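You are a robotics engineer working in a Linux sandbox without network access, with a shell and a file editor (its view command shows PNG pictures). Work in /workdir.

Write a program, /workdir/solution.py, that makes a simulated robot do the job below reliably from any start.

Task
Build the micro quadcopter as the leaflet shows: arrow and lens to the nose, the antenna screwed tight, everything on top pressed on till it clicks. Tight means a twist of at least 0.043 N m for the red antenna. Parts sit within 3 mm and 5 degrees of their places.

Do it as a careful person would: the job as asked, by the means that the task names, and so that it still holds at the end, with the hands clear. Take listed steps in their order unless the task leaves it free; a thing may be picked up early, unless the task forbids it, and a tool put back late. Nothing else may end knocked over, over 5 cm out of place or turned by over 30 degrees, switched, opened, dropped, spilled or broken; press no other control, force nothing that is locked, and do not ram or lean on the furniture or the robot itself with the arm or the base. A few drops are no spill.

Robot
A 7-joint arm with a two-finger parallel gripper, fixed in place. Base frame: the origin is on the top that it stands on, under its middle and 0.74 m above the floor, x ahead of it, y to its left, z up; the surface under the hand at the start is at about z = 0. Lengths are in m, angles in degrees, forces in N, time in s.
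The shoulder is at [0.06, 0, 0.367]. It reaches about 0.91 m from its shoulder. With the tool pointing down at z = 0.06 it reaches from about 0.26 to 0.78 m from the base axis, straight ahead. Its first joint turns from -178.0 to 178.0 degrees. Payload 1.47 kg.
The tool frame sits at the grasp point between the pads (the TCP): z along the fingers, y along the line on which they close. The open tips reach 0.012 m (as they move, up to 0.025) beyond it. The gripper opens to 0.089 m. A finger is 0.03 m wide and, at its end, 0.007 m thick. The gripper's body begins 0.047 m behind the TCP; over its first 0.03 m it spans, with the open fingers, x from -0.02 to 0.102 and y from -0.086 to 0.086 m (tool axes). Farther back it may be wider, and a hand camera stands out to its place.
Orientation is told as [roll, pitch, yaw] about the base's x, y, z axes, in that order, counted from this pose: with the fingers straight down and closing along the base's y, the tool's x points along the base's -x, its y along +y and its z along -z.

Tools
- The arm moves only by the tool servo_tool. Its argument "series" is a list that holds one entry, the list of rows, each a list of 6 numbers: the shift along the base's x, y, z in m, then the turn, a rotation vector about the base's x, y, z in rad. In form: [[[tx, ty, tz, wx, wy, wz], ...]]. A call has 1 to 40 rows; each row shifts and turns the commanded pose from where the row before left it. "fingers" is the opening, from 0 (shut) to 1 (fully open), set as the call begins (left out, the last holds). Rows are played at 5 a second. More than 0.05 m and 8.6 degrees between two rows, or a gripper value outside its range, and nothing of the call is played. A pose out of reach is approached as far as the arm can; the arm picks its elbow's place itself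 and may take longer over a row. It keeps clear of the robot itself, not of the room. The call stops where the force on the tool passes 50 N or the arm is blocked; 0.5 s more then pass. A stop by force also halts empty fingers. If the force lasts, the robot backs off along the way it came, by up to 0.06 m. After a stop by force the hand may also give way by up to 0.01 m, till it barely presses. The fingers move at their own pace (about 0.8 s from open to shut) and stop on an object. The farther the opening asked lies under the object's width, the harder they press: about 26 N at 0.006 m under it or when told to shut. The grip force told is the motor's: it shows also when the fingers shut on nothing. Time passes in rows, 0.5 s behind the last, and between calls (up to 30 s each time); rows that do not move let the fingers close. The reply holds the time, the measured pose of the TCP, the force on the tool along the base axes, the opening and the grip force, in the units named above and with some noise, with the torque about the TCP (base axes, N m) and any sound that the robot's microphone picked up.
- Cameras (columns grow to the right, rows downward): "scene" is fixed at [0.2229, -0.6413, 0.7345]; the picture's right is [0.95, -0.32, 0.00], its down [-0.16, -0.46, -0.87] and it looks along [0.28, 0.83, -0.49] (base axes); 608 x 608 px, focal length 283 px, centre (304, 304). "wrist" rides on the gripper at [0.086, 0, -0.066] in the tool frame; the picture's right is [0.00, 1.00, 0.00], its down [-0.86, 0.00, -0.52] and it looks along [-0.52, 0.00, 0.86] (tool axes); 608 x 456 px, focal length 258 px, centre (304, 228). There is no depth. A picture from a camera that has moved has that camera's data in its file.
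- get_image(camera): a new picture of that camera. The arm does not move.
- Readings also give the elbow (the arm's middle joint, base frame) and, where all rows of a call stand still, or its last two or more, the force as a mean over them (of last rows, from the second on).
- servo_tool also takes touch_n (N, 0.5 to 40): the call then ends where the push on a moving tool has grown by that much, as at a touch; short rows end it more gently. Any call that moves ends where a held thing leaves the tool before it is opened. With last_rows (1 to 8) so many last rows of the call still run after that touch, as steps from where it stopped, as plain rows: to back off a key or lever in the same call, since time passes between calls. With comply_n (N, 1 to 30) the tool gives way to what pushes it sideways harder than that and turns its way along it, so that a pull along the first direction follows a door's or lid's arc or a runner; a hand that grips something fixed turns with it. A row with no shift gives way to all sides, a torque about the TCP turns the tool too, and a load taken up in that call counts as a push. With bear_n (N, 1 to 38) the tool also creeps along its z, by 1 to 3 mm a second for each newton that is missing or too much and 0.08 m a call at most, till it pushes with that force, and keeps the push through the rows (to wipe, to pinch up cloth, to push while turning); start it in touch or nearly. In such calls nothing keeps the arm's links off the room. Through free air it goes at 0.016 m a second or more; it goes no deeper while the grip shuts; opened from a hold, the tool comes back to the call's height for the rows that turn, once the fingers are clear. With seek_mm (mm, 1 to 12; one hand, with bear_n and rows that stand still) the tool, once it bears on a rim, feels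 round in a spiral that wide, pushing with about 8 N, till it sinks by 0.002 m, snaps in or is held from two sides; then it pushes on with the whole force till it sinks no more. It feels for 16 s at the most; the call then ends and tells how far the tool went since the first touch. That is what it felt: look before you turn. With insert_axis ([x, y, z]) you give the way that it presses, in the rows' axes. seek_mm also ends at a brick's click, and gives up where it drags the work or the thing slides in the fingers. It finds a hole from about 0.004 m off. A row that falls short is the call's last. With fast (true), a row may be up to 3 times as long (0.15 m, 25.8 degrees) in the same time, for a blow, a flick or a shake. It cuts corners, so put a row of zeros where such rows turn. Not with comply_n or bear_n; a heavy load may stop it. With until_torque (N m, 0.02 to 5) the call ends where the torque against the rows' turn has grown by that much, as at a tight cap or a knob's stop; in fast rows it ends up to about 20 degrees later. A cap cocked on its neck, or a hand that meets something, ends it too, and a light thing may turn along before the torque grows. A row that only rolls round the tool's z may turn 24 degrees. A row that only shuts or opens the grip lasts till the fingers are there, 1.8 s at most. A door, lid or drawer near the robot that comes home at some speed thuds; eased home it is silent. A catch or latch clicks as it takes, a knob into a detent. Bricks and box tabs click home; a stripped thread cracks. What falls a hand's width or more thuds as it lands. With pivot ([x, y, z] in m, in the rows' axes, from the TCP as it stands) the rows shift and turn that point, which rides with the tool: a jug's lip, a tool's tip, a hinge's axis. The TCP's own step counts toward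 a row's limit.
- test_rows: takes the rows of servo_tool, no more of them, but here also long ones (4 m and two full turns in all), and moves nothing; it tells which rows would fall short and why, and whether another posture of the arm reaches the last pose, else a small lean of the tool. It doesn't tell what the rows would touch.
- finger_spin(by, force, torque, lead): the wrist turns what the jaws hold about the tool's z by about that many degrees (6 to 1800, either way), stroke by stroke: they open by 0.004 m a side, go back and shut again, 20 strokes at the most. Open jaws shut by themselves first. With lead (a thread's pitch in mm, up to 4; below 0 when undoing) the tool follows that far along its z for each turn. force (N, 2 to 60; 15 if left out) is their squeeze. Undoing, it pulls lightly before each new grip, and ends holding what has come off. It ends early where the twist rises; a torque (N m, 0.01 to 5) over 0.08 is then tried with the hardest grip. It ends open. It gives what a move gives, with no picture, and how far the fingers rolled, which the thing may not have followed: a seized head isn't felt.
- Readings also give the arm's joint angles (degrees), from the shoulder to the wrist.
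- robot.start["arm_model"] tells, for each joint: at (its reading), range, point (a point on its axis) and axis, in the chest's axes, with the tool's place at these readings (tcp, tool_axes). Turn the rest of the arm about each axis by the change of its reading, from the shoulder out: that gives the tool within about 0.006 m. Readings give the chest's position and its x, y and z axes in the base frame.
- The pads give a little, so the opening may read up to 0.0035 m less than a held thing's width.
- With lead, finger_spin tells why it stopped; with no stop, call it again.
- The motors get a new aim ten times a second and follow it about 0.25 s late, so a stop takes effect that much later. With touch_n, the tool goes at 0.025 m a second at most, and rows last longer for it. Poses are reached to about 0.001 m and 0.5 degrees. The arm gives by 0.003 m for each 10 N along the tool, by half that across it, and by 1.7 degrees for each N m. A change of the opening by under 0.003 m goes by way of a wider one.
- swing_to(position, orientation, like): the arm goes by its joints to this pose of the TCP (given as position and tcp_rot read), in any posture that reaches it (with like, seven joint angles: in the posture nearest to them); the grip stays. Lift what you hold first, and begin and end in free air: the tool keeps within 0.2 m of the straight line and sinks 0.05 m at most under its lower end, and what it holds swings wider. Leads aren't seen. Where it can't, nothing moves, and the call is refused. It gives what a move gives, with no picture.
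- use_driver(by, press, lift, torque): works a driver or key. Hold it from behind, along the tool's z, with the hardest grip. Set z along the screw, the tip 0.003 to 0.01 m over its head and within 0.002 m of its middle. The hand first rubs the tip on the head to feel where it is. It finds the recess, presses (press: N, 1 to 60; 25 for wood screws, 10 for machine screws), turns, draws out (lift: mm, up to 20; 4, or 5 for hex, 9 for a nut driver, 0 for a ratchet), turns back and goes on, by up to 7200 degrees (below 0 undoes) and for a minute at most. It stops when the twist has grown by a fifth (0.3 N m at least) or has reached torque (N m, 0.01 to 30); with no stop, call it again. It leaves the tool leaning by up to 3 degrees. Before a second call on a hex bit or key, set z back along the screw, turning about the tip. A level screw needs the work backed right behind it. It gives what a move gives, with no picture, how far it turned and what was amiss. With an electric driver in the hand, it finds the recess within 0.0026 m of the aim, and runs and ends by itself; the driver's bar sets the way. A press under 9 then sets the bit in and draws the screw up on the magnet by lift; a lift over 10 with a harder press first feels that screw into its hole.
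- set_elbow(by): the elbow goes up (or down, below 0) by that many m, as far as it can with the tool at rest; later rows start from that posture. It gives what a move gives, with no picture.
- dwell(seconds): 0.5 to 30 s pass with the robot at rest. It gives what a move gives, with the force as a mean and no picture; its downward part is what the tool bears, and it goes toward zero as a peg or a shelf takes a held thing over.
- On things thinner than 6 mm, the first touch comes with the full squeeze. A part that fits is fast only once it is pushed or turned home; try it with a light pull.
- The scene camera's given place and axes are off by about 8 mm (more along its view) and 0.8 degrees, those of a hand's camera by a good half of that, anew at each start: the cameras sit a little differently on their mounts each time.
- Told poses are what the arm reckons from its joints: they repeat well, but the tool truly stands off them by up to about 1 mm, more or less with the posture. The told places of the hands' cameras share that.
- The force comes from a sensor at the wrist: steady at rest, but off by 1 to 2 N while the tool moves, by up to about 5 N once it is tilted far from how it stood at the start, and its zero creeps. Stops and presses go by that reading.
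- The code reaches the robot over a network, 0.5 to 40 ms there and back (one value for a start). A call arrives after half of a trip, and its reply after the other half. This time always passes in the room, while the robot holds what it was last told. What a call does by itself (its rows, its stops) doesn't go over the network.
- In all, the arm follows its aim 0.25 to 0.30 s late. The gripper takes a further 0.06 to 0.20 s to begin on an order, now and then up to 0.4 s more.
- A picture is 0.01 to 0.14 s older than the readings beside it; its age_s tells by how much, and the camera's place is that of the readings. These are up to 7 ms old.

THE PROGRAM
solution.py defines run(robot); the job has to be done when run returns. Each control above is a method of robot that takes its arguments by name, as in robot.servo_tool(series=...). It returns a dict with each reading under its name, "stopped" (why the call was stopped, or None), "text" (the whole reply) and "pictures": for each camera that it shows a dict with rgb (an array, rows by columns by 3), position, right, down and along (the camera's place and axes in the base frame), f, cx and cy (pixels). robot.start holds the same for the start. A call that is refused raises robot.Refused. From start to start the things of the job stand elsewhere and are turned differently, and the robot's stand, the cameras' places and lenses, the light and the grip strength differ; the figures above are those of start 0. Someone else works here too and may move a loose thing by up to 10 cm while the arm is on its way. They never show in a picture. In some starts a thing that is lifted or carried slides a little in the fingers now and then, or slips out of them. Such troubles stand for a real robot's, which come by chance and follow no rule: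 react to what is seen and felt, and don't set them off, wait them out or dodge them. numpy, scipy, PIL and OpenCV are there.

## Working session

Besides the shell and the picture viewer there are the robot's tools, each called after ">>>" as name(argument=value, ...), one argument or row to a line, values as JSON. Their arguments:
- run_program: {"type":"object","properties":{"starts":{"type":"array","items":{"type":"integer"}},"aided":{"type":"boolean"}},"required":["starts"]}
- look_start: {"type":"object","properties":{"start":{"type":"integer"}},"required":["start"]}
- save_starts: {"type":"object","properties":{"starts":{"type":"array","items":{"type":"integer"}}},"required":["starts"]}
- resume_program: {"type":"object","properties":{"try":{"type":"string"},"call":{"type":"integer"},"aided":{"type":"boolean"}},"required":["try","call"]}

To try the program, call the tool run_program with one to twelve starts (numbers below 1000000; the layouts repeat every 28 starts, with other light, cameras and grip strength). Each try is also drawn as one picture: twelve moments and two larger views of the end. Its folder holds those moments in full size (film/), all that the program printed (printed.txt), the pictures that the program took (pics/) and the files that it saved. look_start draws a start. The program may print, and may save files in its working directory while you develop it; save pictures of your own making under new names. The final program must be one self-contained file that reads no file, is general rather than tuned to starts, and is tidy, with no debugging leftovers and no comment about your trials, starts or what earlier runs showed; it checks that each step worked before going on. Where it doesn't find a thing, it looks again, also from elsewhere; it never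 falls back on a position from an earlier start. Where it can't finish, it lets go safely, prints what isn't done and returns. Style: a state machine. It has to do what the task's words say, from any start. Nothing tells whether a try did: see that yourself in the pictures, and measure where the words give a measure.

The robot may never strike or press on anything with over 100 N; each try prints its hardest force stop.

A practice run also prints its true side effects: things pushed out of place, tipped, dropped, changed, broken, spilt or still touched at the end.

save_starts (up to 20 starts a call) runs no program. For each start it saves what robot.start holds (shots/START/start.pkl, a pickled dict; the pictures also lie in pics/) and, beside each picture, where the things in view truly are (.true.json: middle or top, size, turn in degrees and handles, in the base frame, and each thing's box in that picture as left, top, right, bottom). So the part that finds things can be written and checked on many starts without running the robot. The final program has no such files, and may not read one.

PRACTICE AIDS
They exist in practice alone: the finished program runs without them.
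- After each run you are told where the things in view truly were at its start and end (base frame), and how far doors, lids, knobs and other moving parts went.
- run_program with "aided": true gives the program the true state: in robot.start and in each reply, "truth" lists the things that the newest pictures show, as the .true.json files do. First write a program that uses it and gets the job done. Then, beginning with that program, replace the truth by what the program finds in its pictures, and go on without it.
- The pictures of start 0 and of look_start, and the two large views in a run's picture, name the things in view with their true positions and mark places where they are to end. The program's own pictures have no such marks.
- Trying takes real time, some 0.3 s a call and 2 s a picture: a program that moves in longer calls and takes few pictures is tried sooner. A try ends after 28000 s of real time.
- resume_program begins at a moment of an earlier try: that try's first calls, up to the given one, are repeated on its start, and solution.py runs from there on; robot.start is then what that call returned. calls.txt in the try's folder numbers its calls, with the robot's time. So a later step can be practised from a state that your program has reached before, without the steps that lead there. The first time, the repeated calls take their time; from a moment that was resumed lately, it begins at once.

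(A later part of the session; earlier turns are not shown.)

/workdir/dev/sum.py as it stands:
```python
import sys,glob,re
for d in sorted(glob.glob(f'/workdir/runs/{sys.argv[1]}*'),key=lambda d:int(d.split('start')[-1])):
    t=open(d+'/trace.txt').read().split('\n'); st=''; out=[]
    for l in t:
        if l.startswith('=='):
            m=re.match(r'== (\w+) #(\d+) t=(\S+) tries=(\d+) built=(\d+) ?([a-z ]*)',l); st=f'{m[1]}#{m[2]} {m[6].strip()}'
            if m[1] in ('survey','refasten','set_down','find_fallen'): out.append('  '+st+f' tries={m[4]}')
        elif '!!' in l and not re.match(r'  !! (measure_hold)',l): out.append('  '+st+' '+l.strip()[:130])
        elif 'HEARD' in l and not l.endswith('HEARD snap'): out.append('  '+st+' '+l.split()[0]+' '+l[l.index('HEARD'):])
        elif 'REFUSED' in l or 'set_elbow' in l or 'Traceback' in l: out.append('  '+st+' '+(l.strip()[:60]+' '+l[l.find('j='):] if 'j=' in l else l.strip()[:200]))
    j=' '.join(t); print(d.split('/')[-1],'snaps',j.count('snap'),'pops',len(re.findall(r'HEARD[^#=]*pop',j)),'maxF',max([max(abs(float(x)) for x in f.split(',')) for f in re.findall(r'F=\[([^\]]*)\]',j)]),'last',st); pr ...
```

>>> run_program(
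  starts=[75,76,77,78,79,80,82,83,84,88,93,94],
)

```text
start 75: the program ran to its end; ended at 695 s after 428 calls; force stops 0; side effects: none; picture: runs/031_start75/film.png
truly, at the start (base frame, m): green flight controller middle [0.474, 0.129, 0.016], turned 25.0 degrees; blue camera middle [0.683, 0.103, 0.01], turned 60.0 degrees; yellow cover middle [0.741, 0.38, 0.017], turned -152.0 degrees; slim purple battery middle [0.525, 0.196, 0.028], turned 16.0 degrees; red antenna middle [0.169, 0.331, 0.048], turned 75.0 degrees; white duct middle [0.185, 0.205, 0.029], turned 0.0 degrees; white duct middle [0.272, 0.172, 0.029], turned -90.0 degrees; white duct middle [0.296, 0.328, 0.029], turned 96.0 degrees; white duct middle [0.618, 0.373, 0.029], turned -1.0 degrees; orange propeller middle [0.249, 0.251, 0.025], turned 98.0 degrees; orange propeller middle [0.534, 0.126, 0.015], turned 80.0 degrees; green propeller middle [0.556, 0.378, 0.025], turned -76.0 degrees; green propeller middle [0.375, 0.171, 0.025], turned -143.0 degrees; carbon frame middle [0.425, 0.28, 0.042], turned 0.0 degrees; blue jig board middle [0.425, 0.28, 0.017], turned 0.0 degrees; quadcopter leaflet middle [0.404, 0.552, 0.133], turned -2.0 degrees
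truly, at the end (base frame, m): blue camera middle [0.425, 0.228, 0.047], turned 0.0 degrees; yellow cover middle [0.425, 0.28, 0.05], turned -180.0 degrees; slim purple battery middle [0.425, 0.28, 0.066], turned 0.0 degrees; red antenna middle [0.425, 0.327, 0.072], turned -93.0 degrees; white duct middle [0.475, 0.238, 0.048], turned 2.0 degrees; white duct middle [0.475, 0.322, 0.048], turned -113.0 degrees; white duct middle [0.375, 0.322, 0.048], turned 0.0 degrees; white duct middle [0.375, 0.238, 0.048], turned 0.0 degrees; orange propeller middle [0.475, 0.322, 0.058], turned 0.0 degrees; orange propeller middle [0.375, 0.238, 0.058], turned -2.0 degrees; green propeller middle [0.375, 0.322, 0.058], turned -179.0 degrees; green propeller middle [0.475, 0.238, 0.058], turned -180.0 degrees; carbon frame middle [0.425, 0.28, 0.042], turned 0.0 degrees; blue jig board middle [0.425, 0.28, 0.017], turned 0.0 degrees; quadcopter leaflet middle [0.404, 0.552, 0.133], turned -2.0 degrees
The quadcopter is built.
clock 695.3 calls 428 cpu 64 rss 308

start 76: the program ran to its end; ended at 843 s after 525 calls; force stops 0; side effects: none; picture: runs/031_start76/film.png
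truly, at the start (base frame, m): green flight controller middle [0.632, 0.131, 0.017], turned -128.0 degrees; blue camera middle [0.649, 0.354, 0.028], turned -108.0 degrees; yellow cover middle [0.509, 0.211, 0.031], turned -95.0 degrees; slim purple battery middle [0.495, 0.118, 0.01], turned 110.0 degrees; red antenna middle [0.166, 0.174, 0.048], turned 26.0 degrees; white duct middle [0.225, 0.111, 0.011], turned -8.0 degrees; white duct middle [0.342, 0.122, 0.022], turned -109.0 degrees; white duct middle [0.192, 0.308, 0.029], turned -131.0 degrees; white duct middle [0.491, 0.282, 0.029], turned -176.0 degrees; orange propeller middle [0.596, 0.23, 0.025], turned 94.0 degrees; orange propeller middle [0.41, 0.109, 0.007], turned 55.0 degrees; green propeller middle [0.672, 0.23, 0.006], turned -90.0 degrees; green propeller middle [0.726, 0.358, 0.007], turned 138.0 degrees; quadcopter leaflet middle [0.373, 0.56, 0.133], turned 2.0 degrees; carbon frame middle [0.375, 0.28, 0.042], turned 0.0 degrees; blue jig board middle [0.375, 0.28, 0.017], turned 0.0 degrees
truly, at the end (base frame, m): blue camera middle [0.375, 0.228, 0.047], turned 0.0 degrees; yellow cover middle [0.375, 0.28, 0.05], turned 0.0 degrees; slim purple battery middle [0.375, 0.28, 0.066], turned 0.0 degrees; red antenna middle [0.375, 0.327, 0.072], turned 16.0 degrees; white duct middle [0.425, 0.322, 0.048], turned 120.0 degrees; white duct middle [0.425, 0.238, 0.048], turned -120.0 degrees; white duct middle [0.325, 0.238, 0.048], turned 120.0 degrees; white duct middle [0.325, 0.322, 0.048], turned 120.0 degrees; orange propeller middle [0.425, 0.322, 0.058], turned 180.0 degrees; orange propeller middle [0.325, 0.238, 0.058], turned 0.0 degrees; green propeller middle [0.425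, 0.238, 0.058], turned 0.0 degrees; green propeller middle [0.325, 0.322, 0.058], turned 1.0 degrees; carbon frame middle [0.375, 0.28, 0.042], turned 0.0 degrees; blue jig board middle [0.375, 0.28, 0.017], turned 0.0 degrees; quadcopter leaflet middle [0.373, 0.56, 0.133], turned 2.0 degrees
GRIP: the fingers missed the orange propeller
INSPECT: the orange propeller is not where it was seen
The quadcopter is built.
clock 842.7 calls 525 cpu 77 rss 309

start 77: the program ran to its end; ended at 769 s after 492 calls; force stops 0; side effects: none; picture: runs/031_start77/film.png
truly, at the start (base frame, m): green flight controller middle [0.585, 0.216, 0.025], turned 88.0 degrees; blue camera middle [0.828, 0.128, 0.01], turned 105.0 degrees; yellow cover middle [0.628, 0.105, 0.013], turned 166.0 degrees; slim purple battery middle [0.519, 0.377, 0.028], turned 70.0 degrees; red antenna middle [0.315, 0.387, 0.048], turned 129.0 degrees; white duct middle [0.521, 0.129, 0.024], turned 176.0 degrees; white duct middle [0.299, 0.102, 0.011], turned 171.0 degrees; white duct middle [0.175, 0.375, 0.025], turned 144.0 degrees; white duct middle [0.335, 0.305, 0.029], turned 0.0 degrees; orange propeller middle [0.786, 0.35, 0.007], turned 104.0 degrees; orange propeller middle [0.739, 0.415, 0.025], turned -105.0 degrees; green propeller middle [0.706, 0.226, 0.025], turned 58.0 degrees; green propeller middle [0.461, 0.173, 0.025], turned -81.0 degrees; carbon frame middle [0.475, 0.28, 0.042], turned 0.0 degrees; blue jig board middle [0.475, 0.28, 0.017], turned 0.0 degrees
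truly, at the end (base frame, m): blue camera middle [0.475, 0.228, 0.047], turned -1.0 degrees; yellow cover middle [0.475, 0.28, 0.05], turned 180.0 degrees; slim purple battery middle [0.475, 0.28, 0.066], turned 0.0 degrees; red antenna middle [0.475, 0.327, 0.072], turned 137.0 degrees; white duct middle [0.525, 0.238, 0.048], turned 120.0 degrees; white duct middle [0.525, 0.322, 0.048], turned 124.0 degrees; white duct middle [0.425, 0.238, 0.048], turned -120.0 degrees; white duct middle [0.425, 0.322, 0.048], turned 0.0 degrees; orange propeller middle [0.425, 0.238, 0.058], turned -180.0 degrees; orange propeller middle [0.525, 0.322, 0.058], turned 0.0 degrees; green propeller middle [0.525, 0.238, 0.058], turned 0.0 degrees; green propeller middle [0.425, 0.322, 0.058], turned -180.0 degrees; carbon frame middle [0.475, 0.28, 0.042], turned 0.0 degrees; quadcopter leaflet middle [0.458, 0.542, 0.133], turned 0.0 degrees; blue jig board middle [0.475, 0.28, 0.017], turned 0.0 degrees
SEAT: the duct slipped out of the fingers
The quadcopter is built.
clock 769.2 calls 492 cpu 66 rss 307

start 78: the program ran to its end; ended at 789 s after 495 calls; force stops 0; side effects: none; picture: runs/031_start78/film.png
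truly, at the start (base frame, m): green flight controller middle [0.397, 0.135, 0.025], turned -118.0 degrees; blue camera middle [0.681, 0.116, 0.028], turned -69.0 degrees; yellow cover middle [0.737, 0.057, 0.013], turned -15.0 degrees; slim purple battery middle [0.447, 0.34, 0.028], turned -47.0 degrees; red antenna middle [0.344, 0.109, 0.048], turned -88.0 degrees; white duct middle [0.282, 0.051, 0.011], turned -87.0 degrees; white duct middle [0.421, 0.056, 0.011], turned -110.0 degrees; white duct middle [0.196, 0.357, 0.029], turned 115.0 degrees; white duct middle [0.528, 0.118, 0.029], turned 95.0 degrees; orange propeller middle [0.642, 0.057, 0.007], turned -97.0 degrees; orange propeller middle [0.691, 0.242, 0.025], turned -50.0 degrees; green propeller middle [0.58, 0.056, 0.007], turned 2.0 degrees; green propeller middle [0.719, 0.337, 0.025], turned -87.0 degrees
truly, at the end (base frame, m): blue camera middle [0.475, 0.179, 0.047], turned 0.0 degrees; yellow cover middle [0.475, 0.23, 0.05], turned 0.0 degrees; slim purple battery middle [0.475, 0.23, 0.066], turned 0.0 degrees; red antenna middle [0.475, 0.277, 0.072], turned -78.0 degrees; white duct middle [0.525, 0.272, 0.048], turned -115.0 degrees; white duct middle [0.525, 0.188, 0.048], turned 0.0 degrees; white duct middle [0.425, 0.188, 0.048], turned 9.0 degrees; white duct middle [0.425, 0.272, 0.048], turned -120.0 degrees; orange propeller middle [0.525, 0.272, 0.058], turned 180.0 degrees; orange propeller middle [0.425, 0.188, 0.058], turned 0.0 degrees; green propeller middle [0.525, 0.188, 0.058], turned 0.0 degrees; green propeller middle [0.425, 0.272, 0.058], turned 0.0 degrees; carbon frame middle [0.475, 0.23, 0.042], turned 0.0 degrees; blue jig board middle [0.475,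 0.23, 0.017], turned 0.0 degrees; quadcopter leaflet middle [0.464, 0.49, 0.133], turned 1.0 degrees
GRIP: the flight controller has been moved
INSPECT: the flight controller is not where it was seen
SEAT: the orange propeller slipped out of the fingers
The quadcopter is built.
clock 789.3 calls 495 cpu 85 rss 307

start 79: the program ran to its end; ended at 655 s after 421 calls; force stops 0; side effects: none; picture: runs/031_start79/film.png
truly, at the start (base frame, m): green flight controller middle [0.525, 0.147, 0.023], turned 6.0 degrees; blue camera middle [0.643, 0.182, 0.01], turned 44.0 degrees; yellow cover middle [0.385, 0.145, 0.028], turned -17.0 degrees; slim purple battery middle [0.262, 0.412, 0.028], turned -91.0 degrees; red antenna middle [0.37, 0.364, 0.048], turned -161.0 degrees; white duct middle [0.058, 0.397, 0.029], turned 110.0 degrees; white duct middle [0.173, 0.303, 0.029], turned -74.0 degrees; white duct middle [0.085, 0.305, 0.029], turned 0.0 degrees; white duct middle [0.14, 0.387, 0.029], turned 177.0 degrees; orange propeller middle [0.481, 0.398, 0.025], turned 17.0 degrees; orange propeller middle [0.481, 0.21, 0.025], turned 22.0 degrees; green propeller middle [0.419, 0.395, 0.025], turned -172.0 degrees; green propeller middle [0.609, 0.252, 0.025], turned 74.0 degrees; carbon frame middle [0.325, 0.28, 0.042], turned 0.0 degrees; blue jig board middle [0.325, 0.28, 0.017], turned 0.0 degrees
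truly, at the end (base frame, m): blue camera middle [0.325, 0.228, 0.047], turned 0.0 degrees; yellow cover middle [0.325, 0.28, 0.05], turned 0.0 degrees; slim purple battery middle [0.325, 0.28, 0.066], turned 0.0 degrees; red antenna middle [0.325, 0.327, 0.072], turned 72.0 degrees; white duct middle [0.275, 0.238, 0.048], turned 1.0 degrees; white duct middle [0.375, 0.238, 0.048], turned 0.0 degrees; white duct middle [0.275, 0.322, 0.048], turned -122.0 degrees; white duct middle [0.375, 0.322, 0.048], turned 120.0 degrees; orange propeller middle [0.275, 0.238, 0.058], turned 0.0 degrees; orange propeller middle [0.375, 0.322, 0.058], turned 0.0 degrees; green propeller middle [0.275, 0.322, 0.058], turned 180.0 degrees; green propeller middle [0.375, 0.238, 0.058], turned 0.0 degrees; carbon frame middle [0.325, 0.28, 0.042], turned 0.0 degrees; blue jig board middle [0.325, 0.28, 0.017], turned 0.0 degrees; quadcopter leaflet middle [0.306, 0.566, 0.133], turned -1.0 degrees
The quadcopter is built.
clock 655.4 calls 421 cpu 59 rss 306

start 80: the program ran to its end; ended at 735 s after 450 calls; force stops 0; side effects: none; picture: runs/031_start80/film.png
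truly, at the start (base frame, m): green flight controller middle [0.54, 0.177, 0.025], turned 50.0 degrees; blue camera middle [0.568, 0.283, 0.028], turned 38.0 degrees; yellow cover middle [0.618, 0.349, 0.031], turned -95.0 degrees; slim purple battery middle [0.703, 0.302, 0.01], turned -122.0 degrees; red antenna middle [0.194, 0.209, 0.048], turned 175.0 degrees; white duct middle [0.386, 0.112, 0.029], turned -39.0 degrees; white duct middle [0.254, 0.205, 0.029], turned 67.0 degrees; white duct middle [0.073, 0.313, 0.024], turned -34.0 degrees; white duct middle [0.421, 0.339, 0.029], turned 5.0 degrees; orange propeller middle [0.511, 0.342, 0.025], turned 66.0 degrees; orange propeller middle [0.73, 0.228, 0.007], turned -88.0 degrees; green propeller middle [0.253, 0.062, 0.007], turned -67.0 degrees; green propeller middle [0.406, 0.044, 0.007], turned 21.0 degrees; carbon frame middle [0.375, 0.23, 0.042], turned 0.0 degrees; blue jig board middle [0.375, 0.23, 0.017], turned 0.0 degrees
truly, at the end (base frame, m): blue camera middle [0.375, 0.178, 0.047], turned -1.0 degrees; yellow cover middle [0.375, 0.23, 0.05], turned -180.0 degrees; slim purple battery middle [0.375, 0.23, 0.066], turned -1.0 degrees; red antenna middle [0.375, 0.277, 0.072], turned 172.0 degrees; white duct middle [0.425, 0.271, 0.048], turned 120.0 degrees; white duct middle [0.325, 0.188, 0.048], turned -1.0 degrees; white duct middle [0.425, 0.187, 0.048], turned -120.0 degrees; white duct middle [0.325, 0.272, 0.048], turned -121.0 degrees; orange propeller middle [0.425, 0.271, 0.058], turned 180.0 degrees; orange propeller middle [0.325, 0.188, 0.058], turned 180.0 degrees; green propeller middle [0.425, 0.187, 0.058], turned -1.0 degrees; green propeller middle [0.325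, 0.272, 0.058], turned 0.0 degrees; carbon frame middle [0.375, 0.23, 0.042], turned 0.0 degrees; blue jig board middle [0.375, 0.23, 0.017], turned 0.0 degrees; quadcopter leaflet middle [0.424, 0.483, 0.133], turned 1.0 degrees
The quadcopter is built.
clock 734.8 calls 450 cpu 71 rss 310

start 82: the program ran to its end; ended at 773 s after 489 calls; force stops 0; side effects: none; picture: runs/031_start82/film.png
truly, at the start (base frame, m): green flight controller middle [0.646, 0.106, 0.007], turned -63.0 degrees; blue camera middle [0.444, 0.389, 0.028], turned -37.0 degrees; yellow cover middle [0.524, 0.385, 0.031], turned 72.0 degrees; slim purple battery middle [0.672, 0.287, 0.028], turned -153.0 degrees; red antenna middle [0.246, 0.394, 0.048], turned -5.0 degrees; white duct middle [0.305, 0.238, 0.029], turned -91.0 degrees; white duct middle [0.261, 0.131, 0.025], turned 2.0 degrees; white duct middle [0.354, 0.129, 0.025], turned -88.0 degrees; white duct middle [0.173, 0.344, 0.029], turned -51.0 degrees; orange propeller middle [0.762, 0.329, 0.007], turned -169.0 degrees; orange propeller middle [0.488, 0.101, 0.007], turned 178.0 degrees; green propeller middle [0.592, 0.147, 0.025], turned 99.0 degrees; green propeller middle [0.533, 0.182, 0.025], turned -180.0 degrees; carbon frame middle [0.425, 0.28, 0.042], turned 0.0 degrees; blue jig board middle [0.425, 0.28, 0.017], turned 0.0 degrees; quadcopter leaflet middle [0.434, 0.558, 0.133], turned 3.0 degrees
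truly, at the end (base frame, m): blue camera middle [0.425, 0.228, 0.047], turned 0.0 degrees; yellow cover middle [0.425, 0.28, 0.05], turned 180.0 degrees; slim purple battery middle [0.425, 0.28, 0.066], turned 1.0 degrees; red antenna middle [0.425, 0.327, 0.072], turned 177.0 degrees; white duct middle [0.475, 0.321, 0.048], turned -120.0 degrees; white duct middle [0.375, 0.322, 0.048], turned 120.0 degrees; white duct middle [0.475, 0.237, 0.048], turned -2.0 degrees; white duct middle [0.375, 0.238, 0.048], turned -120.0 degrees; orange propeller middle [0.475, 0.321, 0.058], turned 0.0 degrees; orange propeller middle [0.375, 0.238, 0.058], turned 180.0 degrees; green propeller middle [0.375, 0.322, 0.058], turned 0.0 degrees; green propeller middle [0.475, 0.237, 0.058], turned -180.0 degrees; carbon frame middle [0.425, 0.28, 0.042], turned 0.0 degrees; blue jig board middle [0.425, 0.28, 0.017], turned 0.0 degrees; quadcopter leaflet middle [0.434, 0.558, 0.133], turned 3.0 degrees
SEAT: the orange propeller slipped out of the fingers
The quadcopter is built.
clock 773.3 calls 489 cpu 66 rss 307

start 83: the program ran to its end; ended at 901 s after 595 calls; force stops 0; side effects: none; picture: runs/031_start83/film.png
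truly, at the start (base frame, m): green flight controller middle [0.361, 0.392, 0.025], turned 143.0 degrees; blue camera middle [0.709, 0.207, 0.01], turned 59.0 degrees; yellow cover middle [0.58, 0.137, 0.027], turned 14.0 degrees; slim purple battery middle [0.544, 0.234, 0.028], turned -22.0 degrees; red antenna middle [0.182, 0.202, 0.048], turned -61.0 degrees; white duct middle [0.23, 0.085, 0.011], turned 140.0 degrees; white duct middle [0.508, 0.11, 0.011], turned -85.0 degrees; white duct middle [0.075, 0.364, 0.025], turned -58.0 degrees; white duct middle [0.486, 0.347, 0.029], turned 109.0 degrees; orange propeller middle [0.229, 0.274, 0.025], turned 2.0 degrees; orange propeller middle [0.471, 0.107, 0.006], turned 74.0 degrees; green propeller middle [0.415, 0.188, 0.025], turned 133.0 degrees; green propeller middle [0.683, 0.264, 0.007], turned -63.0 degrees; carbon frame middle [0.375, 0.28, 0.042], turned 0.0 degrees; blue jig board middle [0.375, 0.28, 0.017], turned 0.0 degrees
truly, at the end (base frame, m): blue camera middle [0.375, 0.228, 0.047], turned -1.0 degrees; yellow cover middle [0.375, 0.28, 0.05], turned 180.0 degrees; slim purple battery middle [0.375, 0.28, 0.066], turned 0.0 degrees; red antenna middle [0.375, 0.327, 0.072], turned 159.0 degrees; white duct middle [0.425, 0.321, 0.048], turned 121.0 degrees; white duct middle [0.425, 0.237, 0.048], turned 0.0 degrees; white duct middle [0.325, 0.322, 0.048], turned -1.0 degrees; white duct middle [0.325, 0.238, 0.048], turned 119.0 degrees; orange propeller middle [0.325, 0.238, 0.058], turned 0.0 degrees; orange propeller middle [0.425, 0.321, 0.058], turned -1.0 degrees; green propeller middle [0.425, 0.237, 0.058], turned 2.0 degrees; green propeller middle [0.325, 0.322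, 0.058], turned -180.0 degrees; carbon frame middle [0.375, 0.28, 0.042], turned 0.0 degrees; blue jig board middle [0.375, 0.28, 0.017], turned 0.0 degrees; quadcopter leaflet middle [0.367, 0.55, 0.133], turned -4.0 degrees
GRIP: the fingers missed the green propeller
SEAT: the green propeller slipped out of the fingers
GRIP: the fingers missed the green propeller
GRIP: the orange propeller has been moved
INSPECT: the orange propeller is not where it was seen
The quadcopter is built.
clock 901.2 calls 595 cpu 86 rss 309

start 84: the program ran to its end; ended at 1230 s after 723 calls; force stops 0; side effects: none; picture: runs/031_start84/film.png
truly, at the start (base frame, m): green flight controller middle [0.553, 0.336, 0.025], turned 11.0 degrees; blue camera middle [0.252, 0.206, 0.028], turned -8.0 degrees; yellow cover middle [0.614, 0.215, 0.031], turned -27.0 degrees; slim purple battery middle [0.611, 0.116, 0.01], turned 100.0 degrees; red antenna middle [0.21, 0.232, 0.048], turned -66.0 degrees; white duct middle [0.187, 0.154, 0.029], turned 162.0 degrees; white duct middle [0.115, 0.376, 0.029], turned -124.0 degrees; white duct middle [0.427, 0.156, 0.029], turned -147.0 degrees; white duct middle [0.478, 0.384, 0.029], turned 168.0 degrees; orange propeller middle [0.272, 0.107, 0.007], turned -138.0 degrees; orange propeller middle [0.717, 0.339, 0.007], turned -179.0 degrees; green propeller middle [0.348, 0.107, 0.007], turned -30.0 degrees; green propeller middle [0.633, 0.389, 0.025], turned 159.0 degrees; quadcopter leaflet middle [0.403, 0.542, 0.133], turned -2.0 degrees; carbon frame middle [0.375, 0.28, 0.042], turned 0.0 degrees; blue jig board middle [0.375, 0.28, 0.017], turned 0.0 degrees
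truly, at the end (base frame, m): blue camera middle [0.376, 0.229, 0.047], turned 0.0 degrees; yellow cover middle [0.376, 0.28, 0.05], turned 0.0 degrees; slim purple battery middle [0.376, 0.28, 0.066], turned 0.0 degrees; red antenna middle [0.376, 0.327, 0.072], turned 153.0 degrees; white duct middle [0.426, 0.322, 0.048], turned 120.0 degrees; white duct middle [0.326, 0.322, 0.048], turned 120.0 degrees; white duct middle [0.426, 0.238, 0.048], turned 0.0 degrees; white duct middle [0.326, 0.238, 0.048], turned -120.0 degrees; orange propeller middle [0.272, 0.107, 0.007], turned -138.0 degrees; orange propeller middle [0.326, 0.238, 0.058], turned 180.0 degrees; green propeller middle [0.326, 0.322, 0.058], turned 1.0 degrees; green propeller middle [0.617, 0.428, 0.006], turned -164.0 degrees; carbon frame middle [0.376, 0.28, 0.042], turned 0.0 degrees; blue jig board middle [0.375, 0.28, 0.017], turned 0.0 degrees; quadcopter leaflet middle [0.403, 0.542, 0.133], turned -2.0 degrees
SEAT: the battery slipped out of the fingers
GRIP: the battery slipped out of the fingers
SEAT: the duct does not go onto its seat
SEAT: the green propeller slipped out of the fingers
GRIP: there is no grip on the green propeller
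INSPECT: the green propeller is not where it was seen
GRIP: there is no grip on the green propeller
INSPECT: the green propeller is not where it was seen
GRIP: there is no grip on the green propeller
GRIP: there is no grip on the green propeller
GRIP: there is no grip on the green propeller
GRIP: there is no grip on the green propeller
GRIP: there is no grip on the green propeller
Not done: green propeller, orange propeller.
clock 1230.0 calls 723 cpu 332 rss 313

start 88: the program ran to its end; ended at 910 s after 602 calls; force stops 0; side effects: none; picture: runs/031_start88/film.png
truly, at the start (base frame, m): green flight controller middle [0.776, 0.355, 0.007], turned 56.0 degrees; blue camera middle [0.639, 0.323, 0.028], turned -142.0 degrees; yellow cover middle [0.687, 0.436, 0.021], turned -69.0 degrees; slim purple battery middle [0.765, 0.159, 0.01], turned -177.0 degrees; red antenna middle [0.241, 0.236, 0.048], turned 45.0 degrees; white duct middle [0.233, 0.177, 0.029], turned 169.0 degrees; white duct middle [0.528, 0.083, 0.011], turned -60.0 degrees; white duct middle [0.322, 0.11, 0.02], turned 64.0 degrees; white duct middle [0.227, 0.297, 0.029], turned -169.0 degrees; orange propeller middle [0.392, 0.384, 0.025], turned 44.0 degrees; orange propeller middle [0.653, 0.15, 0.025], turned 79.0 degrees; green propeller middle [0.246, 0.102, 0.007], turned -97.0 degrees; green propeller middle [0.441, 0.116, 0.007], turned -69.0 degrees; carbon frame middle [0.425, 0.28, 0.042], turned 0.0 degrees
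truly, at the end (base frame, m): blue camera middle [0.426, 0.228, 0.047], turned 0.0 degrees; yellow cover middle [0.426, 0.28, 0.05], turned -180.0 degrees; slim purple battery middle [0.426, 0.28, 0.066], turned 0.0 degrees; red antenna middle [0.426, 0.327, 0.072], turned 13.0 degrees; white duct middle [0.376, 0.322, 0.048], turned 118.0 degrees; white duct middle [0.476, 0.322, 0.048], turned 120.0 degrees; white duct middle [0.476, 0.238, 0.048], turned 1.0 degrees; white duct middle [0.376, 0.238, 0.048], turned 121.0 degrees; orange propeller middle [0.376, 0.238, 0.058], turned 0.0 degrees; orange propeller middle [0.476, 0.322, 0.058], turned 0.0 degrees; green propeller middle [0.476, 0.238, 0.058], turned -178.0 degrees; green propeller middle [0.376, 0.322, 0.058], turned 1.0 degrees; carbon frame middle [0.426, 0.28, 0.042], turned 0.0 degrees; blue jig board middle [0.425, 0.28, 0.017], turned 0.0 degrees; quadcopter leaflet middle [0.409, 0.534, 0.133], turned 1.0 degrees
SEAT: the flight controller slipped out of the fingers
GRIP: the fingers missed the orange propeller
GRIP: the orange propeller has been moved
SEAT: the green propeller is not in the fingers as it should be
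The quadcopter is built.
clock 909.9 calls 602 cpu 78 rss 314

start 93: the program ran to its end; ended at 717 s after 455 calls; force stops 0; side effects: none; picture: runs/031_start93/film.png
truly, at the start (base frame, m): green flight controller middle [0.371, 0.174, 0.025], turned -172.0 degrees; blue camera middle [0.596, 0.104, 0.01], turned 85.0 degrees; yellow cover middle [0.476, 0.117, 0.017], turned 120.0 degrees; slim purple battery middle [0.555, 0.189, 0.028], turned 84.0 degrees; red antenna middle [0.169, 0.396, 0.048], turned 35.0 degrees; white duct middle [0.185, 0.205, 0.029], turned 0.0 degrees; white duct middle [0.413, 0.386, 0.029], turned 81.0 degrees; white duct middle [0.172, 0.332, 0.029], turned 0.0 degrees; white duct middle [0.257, 0.106, 0.011], turned 9.0 degrees; orange propeller middle [0.685, 0.378, 0.025], turned 173.0 degrees; orange propeller middle [0.754, 0.167, 0.007], turned -22.0 degrees; green propeller middle [0.392, 0.106, 0.007], turned -67.0 degrees; green propeller middle [0.601, 0.236, 0.025], turned 161.0 degrees; carbon frame middle [0.425, 0.28, 0.042], turned 0.0 degrees; blue jig board middle [0.425, 0.28, 0.017], turned 0.0 degrees; quadcopter leaflet middle [0.459, 0.548, 0.133], turned -4.0 degrees
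truly, at the end (base frame, m): blue camera middle [0.425, 0.228, 0.047], turned -1.0 degrees; yellow cover middle [0.425, 0.28, 0.05], turned 180.0 degrees; slim purple battery middle [0.425, 0.28, 0.066], turned 0.0 degrees; red antenna middle [0.426, 0.327, 0.072], turned 4.0 degrees; white duct middle [0.376, 0.322, 0.048], turned 0.0 degrees; white duct middle [0.475, 0.238, 0.048], turned -1.0 degrees; white duct middle [0.375, 0.238, 0.048], turned 119.0 degrees; white duct middle [0.476, 0.322, 0.048], turned 0.0 degrees; orange propeller middle [0.476, 0.322, 0.058], turned 180.0 degrees; orange propeller middle [0.375, 0.238, 0.058], turned 0.0 degrees; green propeller middle [0.475, 0.238, 0.058], turned 5.0 degrees; green propeller middle [0.376, 0.322, 0.058], turned 180.0 degrees; carbon frame middle [0.425, 0.28, 0.042], turned 0.0 degrees; blue jig board middle [0.425, 0.28, 0.017], turned 0.0 degrees; quadcopter leaflet middle [0.459, 0.548, 0.133], turned -4.0 degrees
SEAT: the battery slipped out of the fingers
The quadcopter is built.
clock 717.4 calls 455 cpu 59 rss 305

start 94: the program ran to its end; ended at 791 s after 509 calls; force stops 0; side effects: none; picture: runs/031_start94/film.png
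truly, at the start (base frame, m): green flight controller middle [0.505, 0.131, 0.017], turned 127.0 degrees; blue camera middle [0.693, 0.219, 0.028], turned 27.0 degrees; yellow cover middle [0.679, 0.361, 0.031], turned 52.0 degrees; slim purple battery middle [0.791, 0.156, 0.009], turned 171.0 degrees; red antenna middle [0.169, 0.357, 0.03], turned 179.0 degrees; white duct middle [0.32, 0.344, 0.029], turned -121.0 degrees; white duct middle [0.59, 0.381, 0.029], turned -27.0 degrees; white duct middle [0.235, 0.305, 0.029], turned 0.0 degrees; white duct middle [0.335, 0.121, 0.022], turned 134.0 degrees; orange propeller middle [0.582, 0.115, 0.006], turned 98.0 degrees; orange propeller middle [0.565, 0.261, 0.025], turned 76.0 degrees; green propeller middle [0.8, 0.252, 0.007], turned -7.0 degrees; green propeller middle [0.708, 0.088, 0.007], turned 129.0 degrees; carbon frame middle [0.475, 0.28, 0.042], turned 0.0 degrees; blue jig board middle [0.475, 0.28, 0.017], turned 0.0 degrees; quadcopter leaflet middle [0.49, 0.553, 0.133], turned -2.0 degrees
truly, at the end (base frame, m): blue camera middle [0.475, 0.228, 0.047], turned -1.0 degrees; yellow cover middle [0.475, 0.28, 0.05], turned -180.0 degrees; slim purple battery middle [0.475, 0.28, 0.066], turned 0.0 degrees; red antenna middle [0.475, 0.327, 0.072], turned 139.0 degrees; white duct middle [0.425, 0.237, 0.048], turned 1.0 degrees; white duct middle [0.425, 0.321, 0.048], turned 121.0 degrees; white duct middle [0.525, 0.322, 0.048], turned 121.0 degrees; white duct middle [0.525, 0.238, 0.048], turned 120.0 degrees; orange propeller middle [0.525, 0.322, 0.058], turned -180.0 degrees; orange propeller middle [0.425, 0.237, 0.058], turned 0.0 degrees; green propeller middle [0.525, 0.238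, 0.058], turned -179.0 degrees; green propeller middle [0.425, 0.321, 0.058], turned -180.0 degrees; carbon frame middle [0.475, 0.28, 0.042], turned 0.0 degrees; blue jig board middle [0.475, 0.28, 0.017], turned 0.0 degrees; quadcopter leaflet middle [0.49, 0.553, 0.133], turned -2.0 degrees
The quadcopter is built.
clock 791.0 calls 509 cpu 63 rss 308
```

```bash
cd /workdir && python dev/sum.py 031 | cut -c1-170; grep -n "^== grip.*green\|grip_for" runs/031_start84/trace.txt | tail -18 | cut -c1-170
```

```text
031_start75 snaps 11 pops 0 maxF 10.9 last finish#426 
  set_down#105 cover tries=0
  inspect#112 cover #113 t=158.6 set_elbow  {'by': 0.3} p=[0.6002, 0.2611, 0.093 j=[53, 43, -21, 110, -87, 28, 141]
  grip#119 cover #121 t=169.0 set_elbow  {'by': 0.3} p=[0.581, 0.2565, 0.1138 j=[19, 32, 6, 121, -16, 8, -52]
  inspect#166 antenna #170 t=222.2 set_elbow  {'by': 0.3} p=[0.1697, 0.3422, 0.133 j=[36, 4, 35, 152, -5, 25, -29]
  seat#182 antenna #183 t=237.8 set_elbow  {'by': 0.3} p=[0.1691, 0.3307, 0.126 j=[36, 3, 35, 154, -5, 24, -9]
  inspect#230 duct #237 t=429.6 set_elbow  {'by': 0.3} p=[0.2886, 0.3322, 0.114 j=[18, 16, 35, 142, -21, 26, -94]
  grip#353 green propeller #355 t=614.8 set_elbow  {'by': 0.3} p=[0.5328, 0.3695, 0.107 j=[24, 36, 12, 114, -30, 11, -44]
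031_start76 snaps 11 pops 0 maxF 11.9 last finish#523 
  set_down#50 flight controller tries=0
  grip#108 camera #110 t=162.0 set_elbow  {'by': 0.3} p=[0.6201, 0.3495, 0.108 j=[17, 45, 16, 99, -29, 19, -54]
  set_down#198 antenna tries=0
  grip#276 duct #278 t=486.2 set_elbow  {'by': 0.3} p=[0.4853, 0.2694, 0.113 j=[60, 30, -28, 120, 24, 35, 136]
  inspect#324 duct #328 t=561.1 set_elbow  {'by': 0.3} p=[0.2561, 0.1171, 0.091 j=[73, 5, -40, 160, 4, 36, 89]
  seat#346 duct #347 t=597.5 set_elbow  {'by': 0.3} p=[0.236, 0.0965, 0.069] j=[116, -11, -102, 174, 34, 14, 34]
  seat#346 duct !! straighten [116.4, -10.9, -101.5, 173.8, 33.8, 14.1, 34.2] vs [ 28.   3.  -5. 171.  60.  23.  17.]
  set_down#436 green propeller tries=0
  set_down#436 green propeller #440 t=742.5 set_elbow  {'by': 0.3} p=[0.5392, 0.3064, 0.078 j=[-1, 51, 17, 104, 73, 55, -146]
  grip#456 green propeller #458 t=768.9 set_elbow  {'by': 0.3} p=[0.5422, 0.3092, 0.111 j=[52, 39, -21, 103, 19, 42, 80]
  grip#481 orange propeller !! grip: the fingers missed the orange propeller
  inspect#490 orange propeller !! inspect: the orange propeller is not where it was seen
031_start77 snaps 11 pops 0 maxF 11.1 last finish#489 
  set_down#82 camera tries=0
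  set_down#104 camera tries=1
  set_down#104 camera #105 t=147.1 set_elbow  {'by': 0.3} p=[0.6297, 0.2807, 0.085 j=[54, 49, -23, 103, -91, 27, 142]
  grip#118 camera #120 t=167.5 set_elbow  {'by': 0.3} p=[0.6045, 0.2722, 0.104 j=[25, 37, 2, 114, -3, 10, -77]
  inspect#139 cover #140 t=190.4 set_elbow  {'by': 0.3} p=[0.4748, 0.2322, 0.108 j=[55, 26, -25, 127, 19, 31, 106]
  seat#249 duct !! seat: the duct slipped out of the fingers
  find_fallen#251 duct tries=1
  grip#276 duct #278 t=473.4 set_elbow  {'by': 0.3} p=[0.175, 0.3713, 0.1069 j=[26, 18, 43, 145, -29, 25, -131]
  grip#307 duct #309 t=524.1 set_elbow  {'by': 0.3} p=[0.3727, 0.2685, 0.118 j=[33, 13, 7, 141, -4, 26, -152]
  inspect#326 duct #336 t=564.5 set_elbow  {'by': 0.3} p=[0.5205, 0.1248, 0.106 j=[30, 24, -14, 127, 12, 30, 127]
  inspect#409 green propeller #410 t=665.4 set_elbow  {'by': 0.3} p=[0.4255, 0.2365, 0.127 j=[-24, 21, 50, 143, 47, 16, -112]
  finish#489  #490 t=762.8 set_elbow  {'by': 0.3} p=[0.5282, 0.3221, 0.120 j=[15, 78, 38, 37, -15, 106, -143]
031_start78 snaps 12 pops 1 maxF 11.1 last finish#493 
  find_frame#0  #11 t=12.1 set_elbow  {'by': 0.3} p=[0.3923, 0.3368, 0.2321] j=[6, 10, 40, 124, -8, 48, 6]
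  find_frame#0  #27 t=28.9 set_elbow  {'by': 0.3} p=[0.4632, 0.2336, 0.1282] j=[-4, 23, 34, 129, -23, 34, -88]
  inspect#30 flight controller #40 t=76.2 set_elbow  {'by': 0.3} p=[0.4, 0.1357, 0.0984] ro j=[-14, 13, 32, 150, -20, 20, -144]
  grip#43 flight controller !! grip: the flight controller has been moved
  inspect#47 flight controller !! inspect: the flight controller is not where it was seen
  grip#99 camera #101 t=152.5 set_elbow  {'by': 0.3} p=[0.6844, 0.1164, 0.101 j=[-4, 50, 20, 84, -20, 49, -128]
  seat#161 battery #170 HEARD pop
  refasten#172  tries=0
  grip#275 duct #277 t=492.4 set_elbow  {'by': 0.3} p=[0.5268, 0.1195, 0.102 j=[43, 29, -28, 125, 25, 32, 132]
  grip#338 duct #340 t=598.4 set_elbow  {'by': 0.3} p=[0.3071, 0.0565, 0.079 j=[-25, 12, 35, 155, -13, 36, -143]
  grip#362 orange propeller #364 t=633.0 set_elbow  {'by': 0.3} p=[0.6686, 0.2303, 0.092 j=[2, 46, 18, 100, -36, 18, -44]
  inspect#409 green propeller #410 t=688.9 set_elbow  {'by': 0.3} p=[0.4262, 0.2721, 0.119 j=[11, 31, 22, 114, -1, 55, -147]
  grip#416 green propeller #418 t=702.5 set_elbow  {'by': 0.3} p=[0.5777, 0.0581, 0.080 j=[22, 34, -16, 116, 17, 31, 84]
  seat#452 orange propeller #454 HEARD thud
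  seat#452 orange propeller !! seat: the orange propeller slipped out of the fingers
  find_fallen#454 orange propeller tries=1
031_start79 snaps 12 pops 1 maxF 12.9 last finish#419 
  seat#131 battery #141 HEARD pop
  refasten#143  tries=0
031_start80 snaps 11 pops 0 maxF 13.1 last finish#448 
  set_down#104 cover tries=0
  set_down#104 cover #105 t=148.0 set_elbow  {'by': 0.3} p=[0.6174, 0.3438, 0.091 j=[12, 50, 20, 92, 5, 30, -66]
  inspect#112 cover #113 t=161.2 set_elbow  {'by': 0.3} p=[0.5313, 0.1722, 0.092 j=[34, 28, -11, 127, -36, 21, 98]
  grip#119 cover #121 t=171.0 set_elbow  {'by': 0.3} p=[0.5347, 0.1718, 0.116 j=[-7, 29, 27, 120, -23, 36, -69]
  inspect#166 antenna #170 t=225.5 set_elbow  {'by': 0.3} p=[0.2072, 0.2341, 0.128 j=[15, 4, 42, 150, -4, 47, -89]
  set_down#182 antenna tries=0
  grip#349 orange propeller #351 t=612.0 set_elbow  {'by': 0.3} p=[0.7028, 0.2162, 0.086 j=[21, 49, -2, 94, 5, 17, 76]
  grip#375 green propeller #377 t=645.1 set_elbow  {'by': 0.3} p=[0.4052, 0.0461, 0.092 j=[-31, 12, 34, 153, -24, 18, -80]
  grip#401 green propeller #403 t=679.7 set_elbow  {'by': 0.3} p=[0.2793, 0.0706, 0.086 j=[-20, 6, 36, 160, -7, 36, -97]
  seat#411 green propeller #412 t=692.6 set_elbow  {'by': 0.3} p=[0.2531, 0.0594, 0.071 j=[-23, 2, 34, 171, 59, 22, 20]
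031_start82 snaps 12 pops 1 maxF 11.4 last finish#487 
  inspect#85 cover #86 t=117.1 set_elbow  {'by': 0.3} p=[0.4264, 0.2286, 0.1093 j=[-12, 21, 38, 140, -10, 19, -58]
  seat#126 battery #134 HEARD snap, pop
  refasten#137  tries=0
  grip#170 antenna #172 t=214.2 set_elbow  {'by': 0.3} p=[0.2441, 0.397, 0.1333 j=[30, 18, 34, 135, -19, 32, -70]
  seat#250 duct #251 t=448.5 set_elbow  {'by': 0.3} p=[0.2707, 0.1182, 0.080 j=[84, 6, -62, 167, 81, 30, -121]
  seat#250 duct !! straighten [84.2, 6.3, -62.5, 166.9, 81.1, 30.4, -120.6] vs [  31.    3.  -10.  167.   78.   26. -119.]
  inspect#294 duct #301 t=528.2 set_elbow  {'by': 0.3} p=[0.3075, 0.2358, 0.113 j=[86, 6, -40, 155, 11, 20, 81]
  inspect#325 orange propeller #329 t=571.1 set_elbow  {'by': 0.3} p=[0.7398, 0.3161, 0.086 j=[31, 63, -8, 68, 12, 30, 18]
  seat#341 orange propeller !! seat: the orange propeller slipped out of the fingers
  find_fallen#343 orange propeller tries=1
  set_down#451 orange propeller tries=0
031_start83 snaps 12 pops 1 maxF 12.2 last finish#593 
  inspect#66 camera #67 t=104.5 set_elbow  {'by': 0.3} p=[0.395, 0.2784, 0.1013] j=[5, 24, 32, 133, -20, 32, -127]
  inspect#101 cover #102 t=141.5 set_elbow  {'by': 0.3} p=[0.3746, 0.2309, 0.107 j=[72, 15, -32, 145, 21, 23, 112]
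  seat#147 battery #155 HEARD snap, pop
  refasten#158  tries=0
  set_down#201 antenna tries=0
  inspect#265 duct #275 t=473.5 set_elbow  {'by': 0.3} p=[0.0703, 0.3617, 0.107 j=[38, 13, 46, 150, -26, 22, -103]
  inspect#265 duct !! straighten [37.7, 13.1, 46.2, 150.5, -25.5, 22.2, -103.0] vs [  88.    8.   -0.  152.   -0.   20. -122.]
  grip#281 duct #283 t=490.4 set_elbow  {'by': 0.3} p=[0.0778, 0.369, 0.1075 j=[51, 12, 33, 150, -17, 22, 69]
  inspect#300 duct #301 t=516.1 set_elbow  {'by': 0.3} p=[0.3251, 0.3232, 0.106 j=[33, 17, 16, 139, -14, 26, -88]
  grip#393 green propeller !! grip: the fingers missed the green propeller
  seat#416 green propeller !! seat: the green propeller slipped out of the fingers
  find_fallen#418 green propeller tries=2
  inspect#431 green propeller #432 t=709.8 set_elbow  {'by': 0.3} p=[0.3662, 0.2842, 0.125 j=[5, 16, 36, 140, -19, 29, -78]
  grip#467 green propeller !! grip: the fingers missed the green propeller
  grip#508 orange propeller !! grip: the orange propeller has been moved
  inspect#512 orange propeller !! inspect: the orange propeller is not where it was seen
  set_down#533 orange propeller tries=2
  set_down#555 orange propeller tries=3
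  set_down#555 orange propeller #559 t=860.3 set_elbow  {'by': 0.3} p=[0.5541, 0.2115, 0.070 j=[-6, 40, 17, 118, 82, 36, -147]
  grip#572 orange propeller #574 t=881.0 set_elbow  {'by': 0.3} p=[0.5595, 0.2162, 0.108 j=[30, 33, -6, 111, 6, 36, 80]
031_start84 snaps 9 pops 0 maxF 13.3 last finish#721 
  set_down#76 camera tries=0
  seat#151 battery !! seat: the battery slipped out of the fingers
  find_fallen#153 battery tries=1
  set_down#184 battery tries=1
  inspect#191 battery #192 t=250.8 set_elbow  {'by': 0.3} p=[0.5623, 0.2242, 0.085 j=[54, 38, -22, 120, -100, 28, 150]
  grip#198 battery #200 t=260.6 set_elbow  {'by': 0.3} p=[0.5779, 0.2216, 0.109 j=[12, 36, 12, 106, -11, 39, -74]
  grip#198 battery !! grip: the battery slipped out of the fingers
  find_fallen#208 battery tries=3
  inspect#240 antenna #244 t=305.3 set_elbow  {'by': 0.3} p=[0.2249, 0.2579, 0.121 j=[21, 10, 35, 145, -8, 47, -87]
  inspect#304 duct #305 t=514.3 set_elbow  {'by': 0.3} p=[0.3261, 0.2363, 0.105 j=[-1, 13, 37, 148, 0, 28, -129]
  inspect#304 duct #309 t=518.4 set_elbow  {'by': 0.3} p=[0.2046, 0.1785, 0.103 j=[9, 1, 41, 160, -1, 40, -98]
  inspect#304 duct #313 t=527.5 set_elbow  {'by': 0.3} p=[0.2016, 0.1701, 0.106 j=[-21, -3, 72, 161, 5, 40, 92]
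  inspect#304 duct !! straighten [-20.8, -3.2, 72.4, 161.4, 5.0, 39.9, 91.7] vs [ 50.  -1.   0. 161.  -0.  40.  96.]
  seat#331 duct !! seat: the duct does not go onto its seat
  set_down#417 duct tries=1
  grip#472 duct #474 t=743.3 set_elbow  {'by': 0.3} p=[0.4212, 0.1556, 0.108 j=[36, 13, -12, 145, 7, 22, 153]
  inspect#491 duct #492 t=770.3 set_elbow  {'by': 0.3} p=[0.4245, 0.2371, 0.105 j=[-4, 22, 34, 137, -26, 25, -114]
  seat#565 green propeller #567 HEARD thud
  seat#565 green propeller !! seat: the green propeller slipped out of the fingers
  find_fallen#567 green propeller tries=1
  grip#619 green propeller !! grip: there is no grip on the green propeller
  inspect#619 green propeller !! inspect: the green propeller is not where it was seen
  survey#620  tries=2
  grip#647 green propeller !! grip: there is no grip on the green propeller
  inspect#647 green propeller !! inspect: the green propeller is not where it was seen
  survey#648  tries=6
  grip#673 green propeller !! grip: there is no grip on the green propeller
  grip#685 green propeller !! grip: there is no grip on the green propeller
  grip#697 green propeller !! grip: there is no grip on the green propeller
  grip#709 green propeller !! grip: there is no grip on the green propeller
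  grip#721 green propeller !! grip: there is no grip on the green propeller
031_start88 snaps 11 pops 0 maxF 11.9 last finish#600 
  set_down#44 flight controller tries=0
  inspect#51 flight controller #52 t=86.7 set_elbow  {'by': 0.3} p=[0.5866, 0.2222, 0.0895] j=[38, 36, -14, 117, -43, 14, 86]
  grip#58 flight controller #60 t=96.1 set_elbow  {'by': 0.3} p=[0.5885, 0.2236, 0.1131] j=[6, 38, 19, 102, -17, 42, -71]
  seat#68 flight controller !! seat: the flight controller slipped out of the fingers
  find_fallen#70 flight controller tries=2
  set_down#157 cover tries=0
  set_down#157 cover #158 t=211.3 set_elbow  {'by': 0.3} p=[0.6743, 0.4117, 0.070 j=[26, 62, 5, 75, 68, 28, -128]
  inspect#164 cover #165 t=226.7 set_elbow  {'by': 0.3} p=[0.5834, 0.2304, 0.101 j=[69, 48, -33, 112, -75, 38, 140]
  inspect#190 battery #191 t=255.2 set_elbow  {'by': 0.3} p=[0.4272, 0.2804, 0.105 j=[10, 25, 27, 129, -24, 31, -35]
  grip#203 battery #205 t=277.3 set_elbow  {'by': 0.3} p=[0.7391, 0.1553, 0.091 j=[0, 53, 15, 88, -26, 23, -75]
  set_down#214 battery tries=0
  set_down#245 battery tries=1
  set_down#245 battery #246 t=334.7 set_elbow  {'by': 0.3} p=[0.5913, 0.2226, 0.086 j=[51, 41, -22, 115, -95, 28, 148]
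  grip#290 antenna #292 t=386.5 set_elbow  {'by': 0.3} p=[0.2611, 0.2639, 0.128 j=[16, 14, 36, 139, -10, 50, -90]
  seat#300 antenna #301 t=396.0 set_elbow  {'by': 0.3} p=[0.2442, 0.2422, 0.124 j=[17, -5, 37, 163, 9, 21, -32]
  inspect#413 duct #414 t=676.7 set_elbow  {'by': 0.3} p=[0.4748, 0.2375, 0.105 j=[52, 26, -22, 126, 29, 32, 52]
  grip#445 orange propeller !! grip: the fingers missed the orange propeller
  grip#459 orange propeller !! grip: the orange propeller has been moved
  seat#504 green propeller !! seat: the green propeller is not in the fingers as it should be
  set_down#507 green propeller tries=1
031_start93 snaps 11 pops 0 maxF 23.0 last finish#453 
  seat#134 battery !! seat: the battery slipped out of the fingers
  find_fallen#136 battery tries=1
  inspect#237 duct #241 t=432.1 set_elbow  {'by': 0.3} p=[0.1909, 0.2373, 0.112 j=[23, 6, 37, 152, -5, 43, -86]
  grip#250 duct #252 t=457.1 set_elbow  {'by': 0.3} p=[0.1904, 0.2281, 0.117 j=[18, 4, 42, 154, -3, 44, -148]
  seat#261 duct #262 t=472.7 set_elbow  {'by': 0.3} p=[0.1877, 0.2058, 0.087 j=[-21, 1, 78, 168, 17, 21, 24]
  seat#261 duct !! straighten [-21.4, 0.6, 77.8, 167.6, 17.4, 20.7, 24.4] vs [ 58.   0.  -1. 167.  19.  21.  23.]
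  grip#279 duct #281 t=502.3 set_elbow  {'by': 0.3} p=[0.4028, 0.3906, 0.118 j=[42, 28, 7, 117, -6, 35, -112]
  inspect#297 duct #301 t=530.5 set_elbow  {'by': 0.3} p=[0.2872, 0.1091, 0.096 j=[86, 11, -57, 155, 14, 40, 91]
  inspect#297 duct !! straighten [86.3, 10.7, -57.0, 155.3, 14.0, 39.8, 90.9] vs [ 26.   5.  -0. 156.  -1.  39. 102.]
  grip#331 orange propeller #333 t=580.7 set_elbow  {'by': 0.3} p=[0.7258, 0.1478, 0.090 j=[19, 49, -7, 93, 14, 18, 78]
  grip#433 orange propeller #435 t=694.1 set_elbow  {'by': 0.3} p=[0.654, 0.3745, 0.1091 j=[29, 50, 4, 88, -6, 23, -84]
031_start94 snaps 11 pops 0 maxF 11.2 last finish#507 
  set_down#148 battery tries=0
  set_down#170 battery tries=1
  inspect#177 battery #178 t=239.0 set_elbow  {'by': 0.3} p=[0.6457, 0.2293, 0.085 j=[52, 52, -24, 98, -57, 35, 125]
  grip#184 battery #186 t=249.3 set_elbow  {'by': 0.3} p=[0.6228, 0.2156, 0.108 j=[-1, 38, 20, 113, -42, 14, -38]
  grip#210 antenna #212 t=281.4 set_elbow  {'by': 0.3} p=[0.1618, 0.3549, 0.114 j=[27, 12, 43, 150, -20, 23, -76]
  inspect#401 green propeller #402 t=653.6 set_elbow  {'by': 0.3} p=[0.4311, 0.2357, 0.124 j=[74, 19, -37, 139, 3, 23, 66]
  set_down#471 orange propeller tries=0
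658:== grip #556 t=859.0 tries=0 built=10 green propeller (632.4,388.3,18.1) tilt 0.0 yaw 158.9 score 0.80
659:  grip_for 0.2s direct=True w=11.4 open=27.4 lean=0 slant=0 heading=-55 at=[-0.   0.  28.4]
693:== grip #586 t=896.6 tries=1 built=10 green propeller (347.0,106.4,0.1) tilt 0.0 yaw 149.5 score 0.75
694:  grip_for 0.2s direct=True w=11.4 open=27.4 lean=10 slant=10 heading=-50 at=[-3.6  0.  28. ]
731:== grip #619 t=928.9 tries=0 built=11 green propeller (603.5,455.4,-33.5) tilt 87.5 yaw -96.4 score 0.42
732:  grip_for 1.3s None
762:== grip #647 t=961.3 tries=4 built=11 green propeller (611.1,448.4,-26.9) tilt 68.6 yaw -50.1 score 0.44
763:  grip_for 1.5s None
792:== grip #673 t=997.7 tries=8 built=11 green propeller (324.9,321.1,59.1) tilt 177.1 yaw 0.5 score 0.46
793:  grip_for 47.4s None
805:== grip #685 t=1047.3 tries=9 built=11 green propeller (324.9,321.2,58.8) tilt 178.1 yaw 0.3 score 0.45
806:  grip_for 48.3s None
818:== grip #697 t=1096.8 tries=10 built=11 green propeller (325.1,321.3,58.9) tilt 178.4 yaw 0.3 score 0.47
819:  grip_for 47.2s None
831:== grip #709 t=1146.2 tries=11 built=11 green propeller (325.2,321.2,59.3) tilt 178.6 yaw 0.4 score 0.45
832:  grip_for 36.7s None
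844:== grip #721 t=1195.3 tries=12 built=11 green propeller (325.1,321.3,59.0) tilt 178.8 yaw 0.5 score 0.46
845:  grip_for 40.4s None
```

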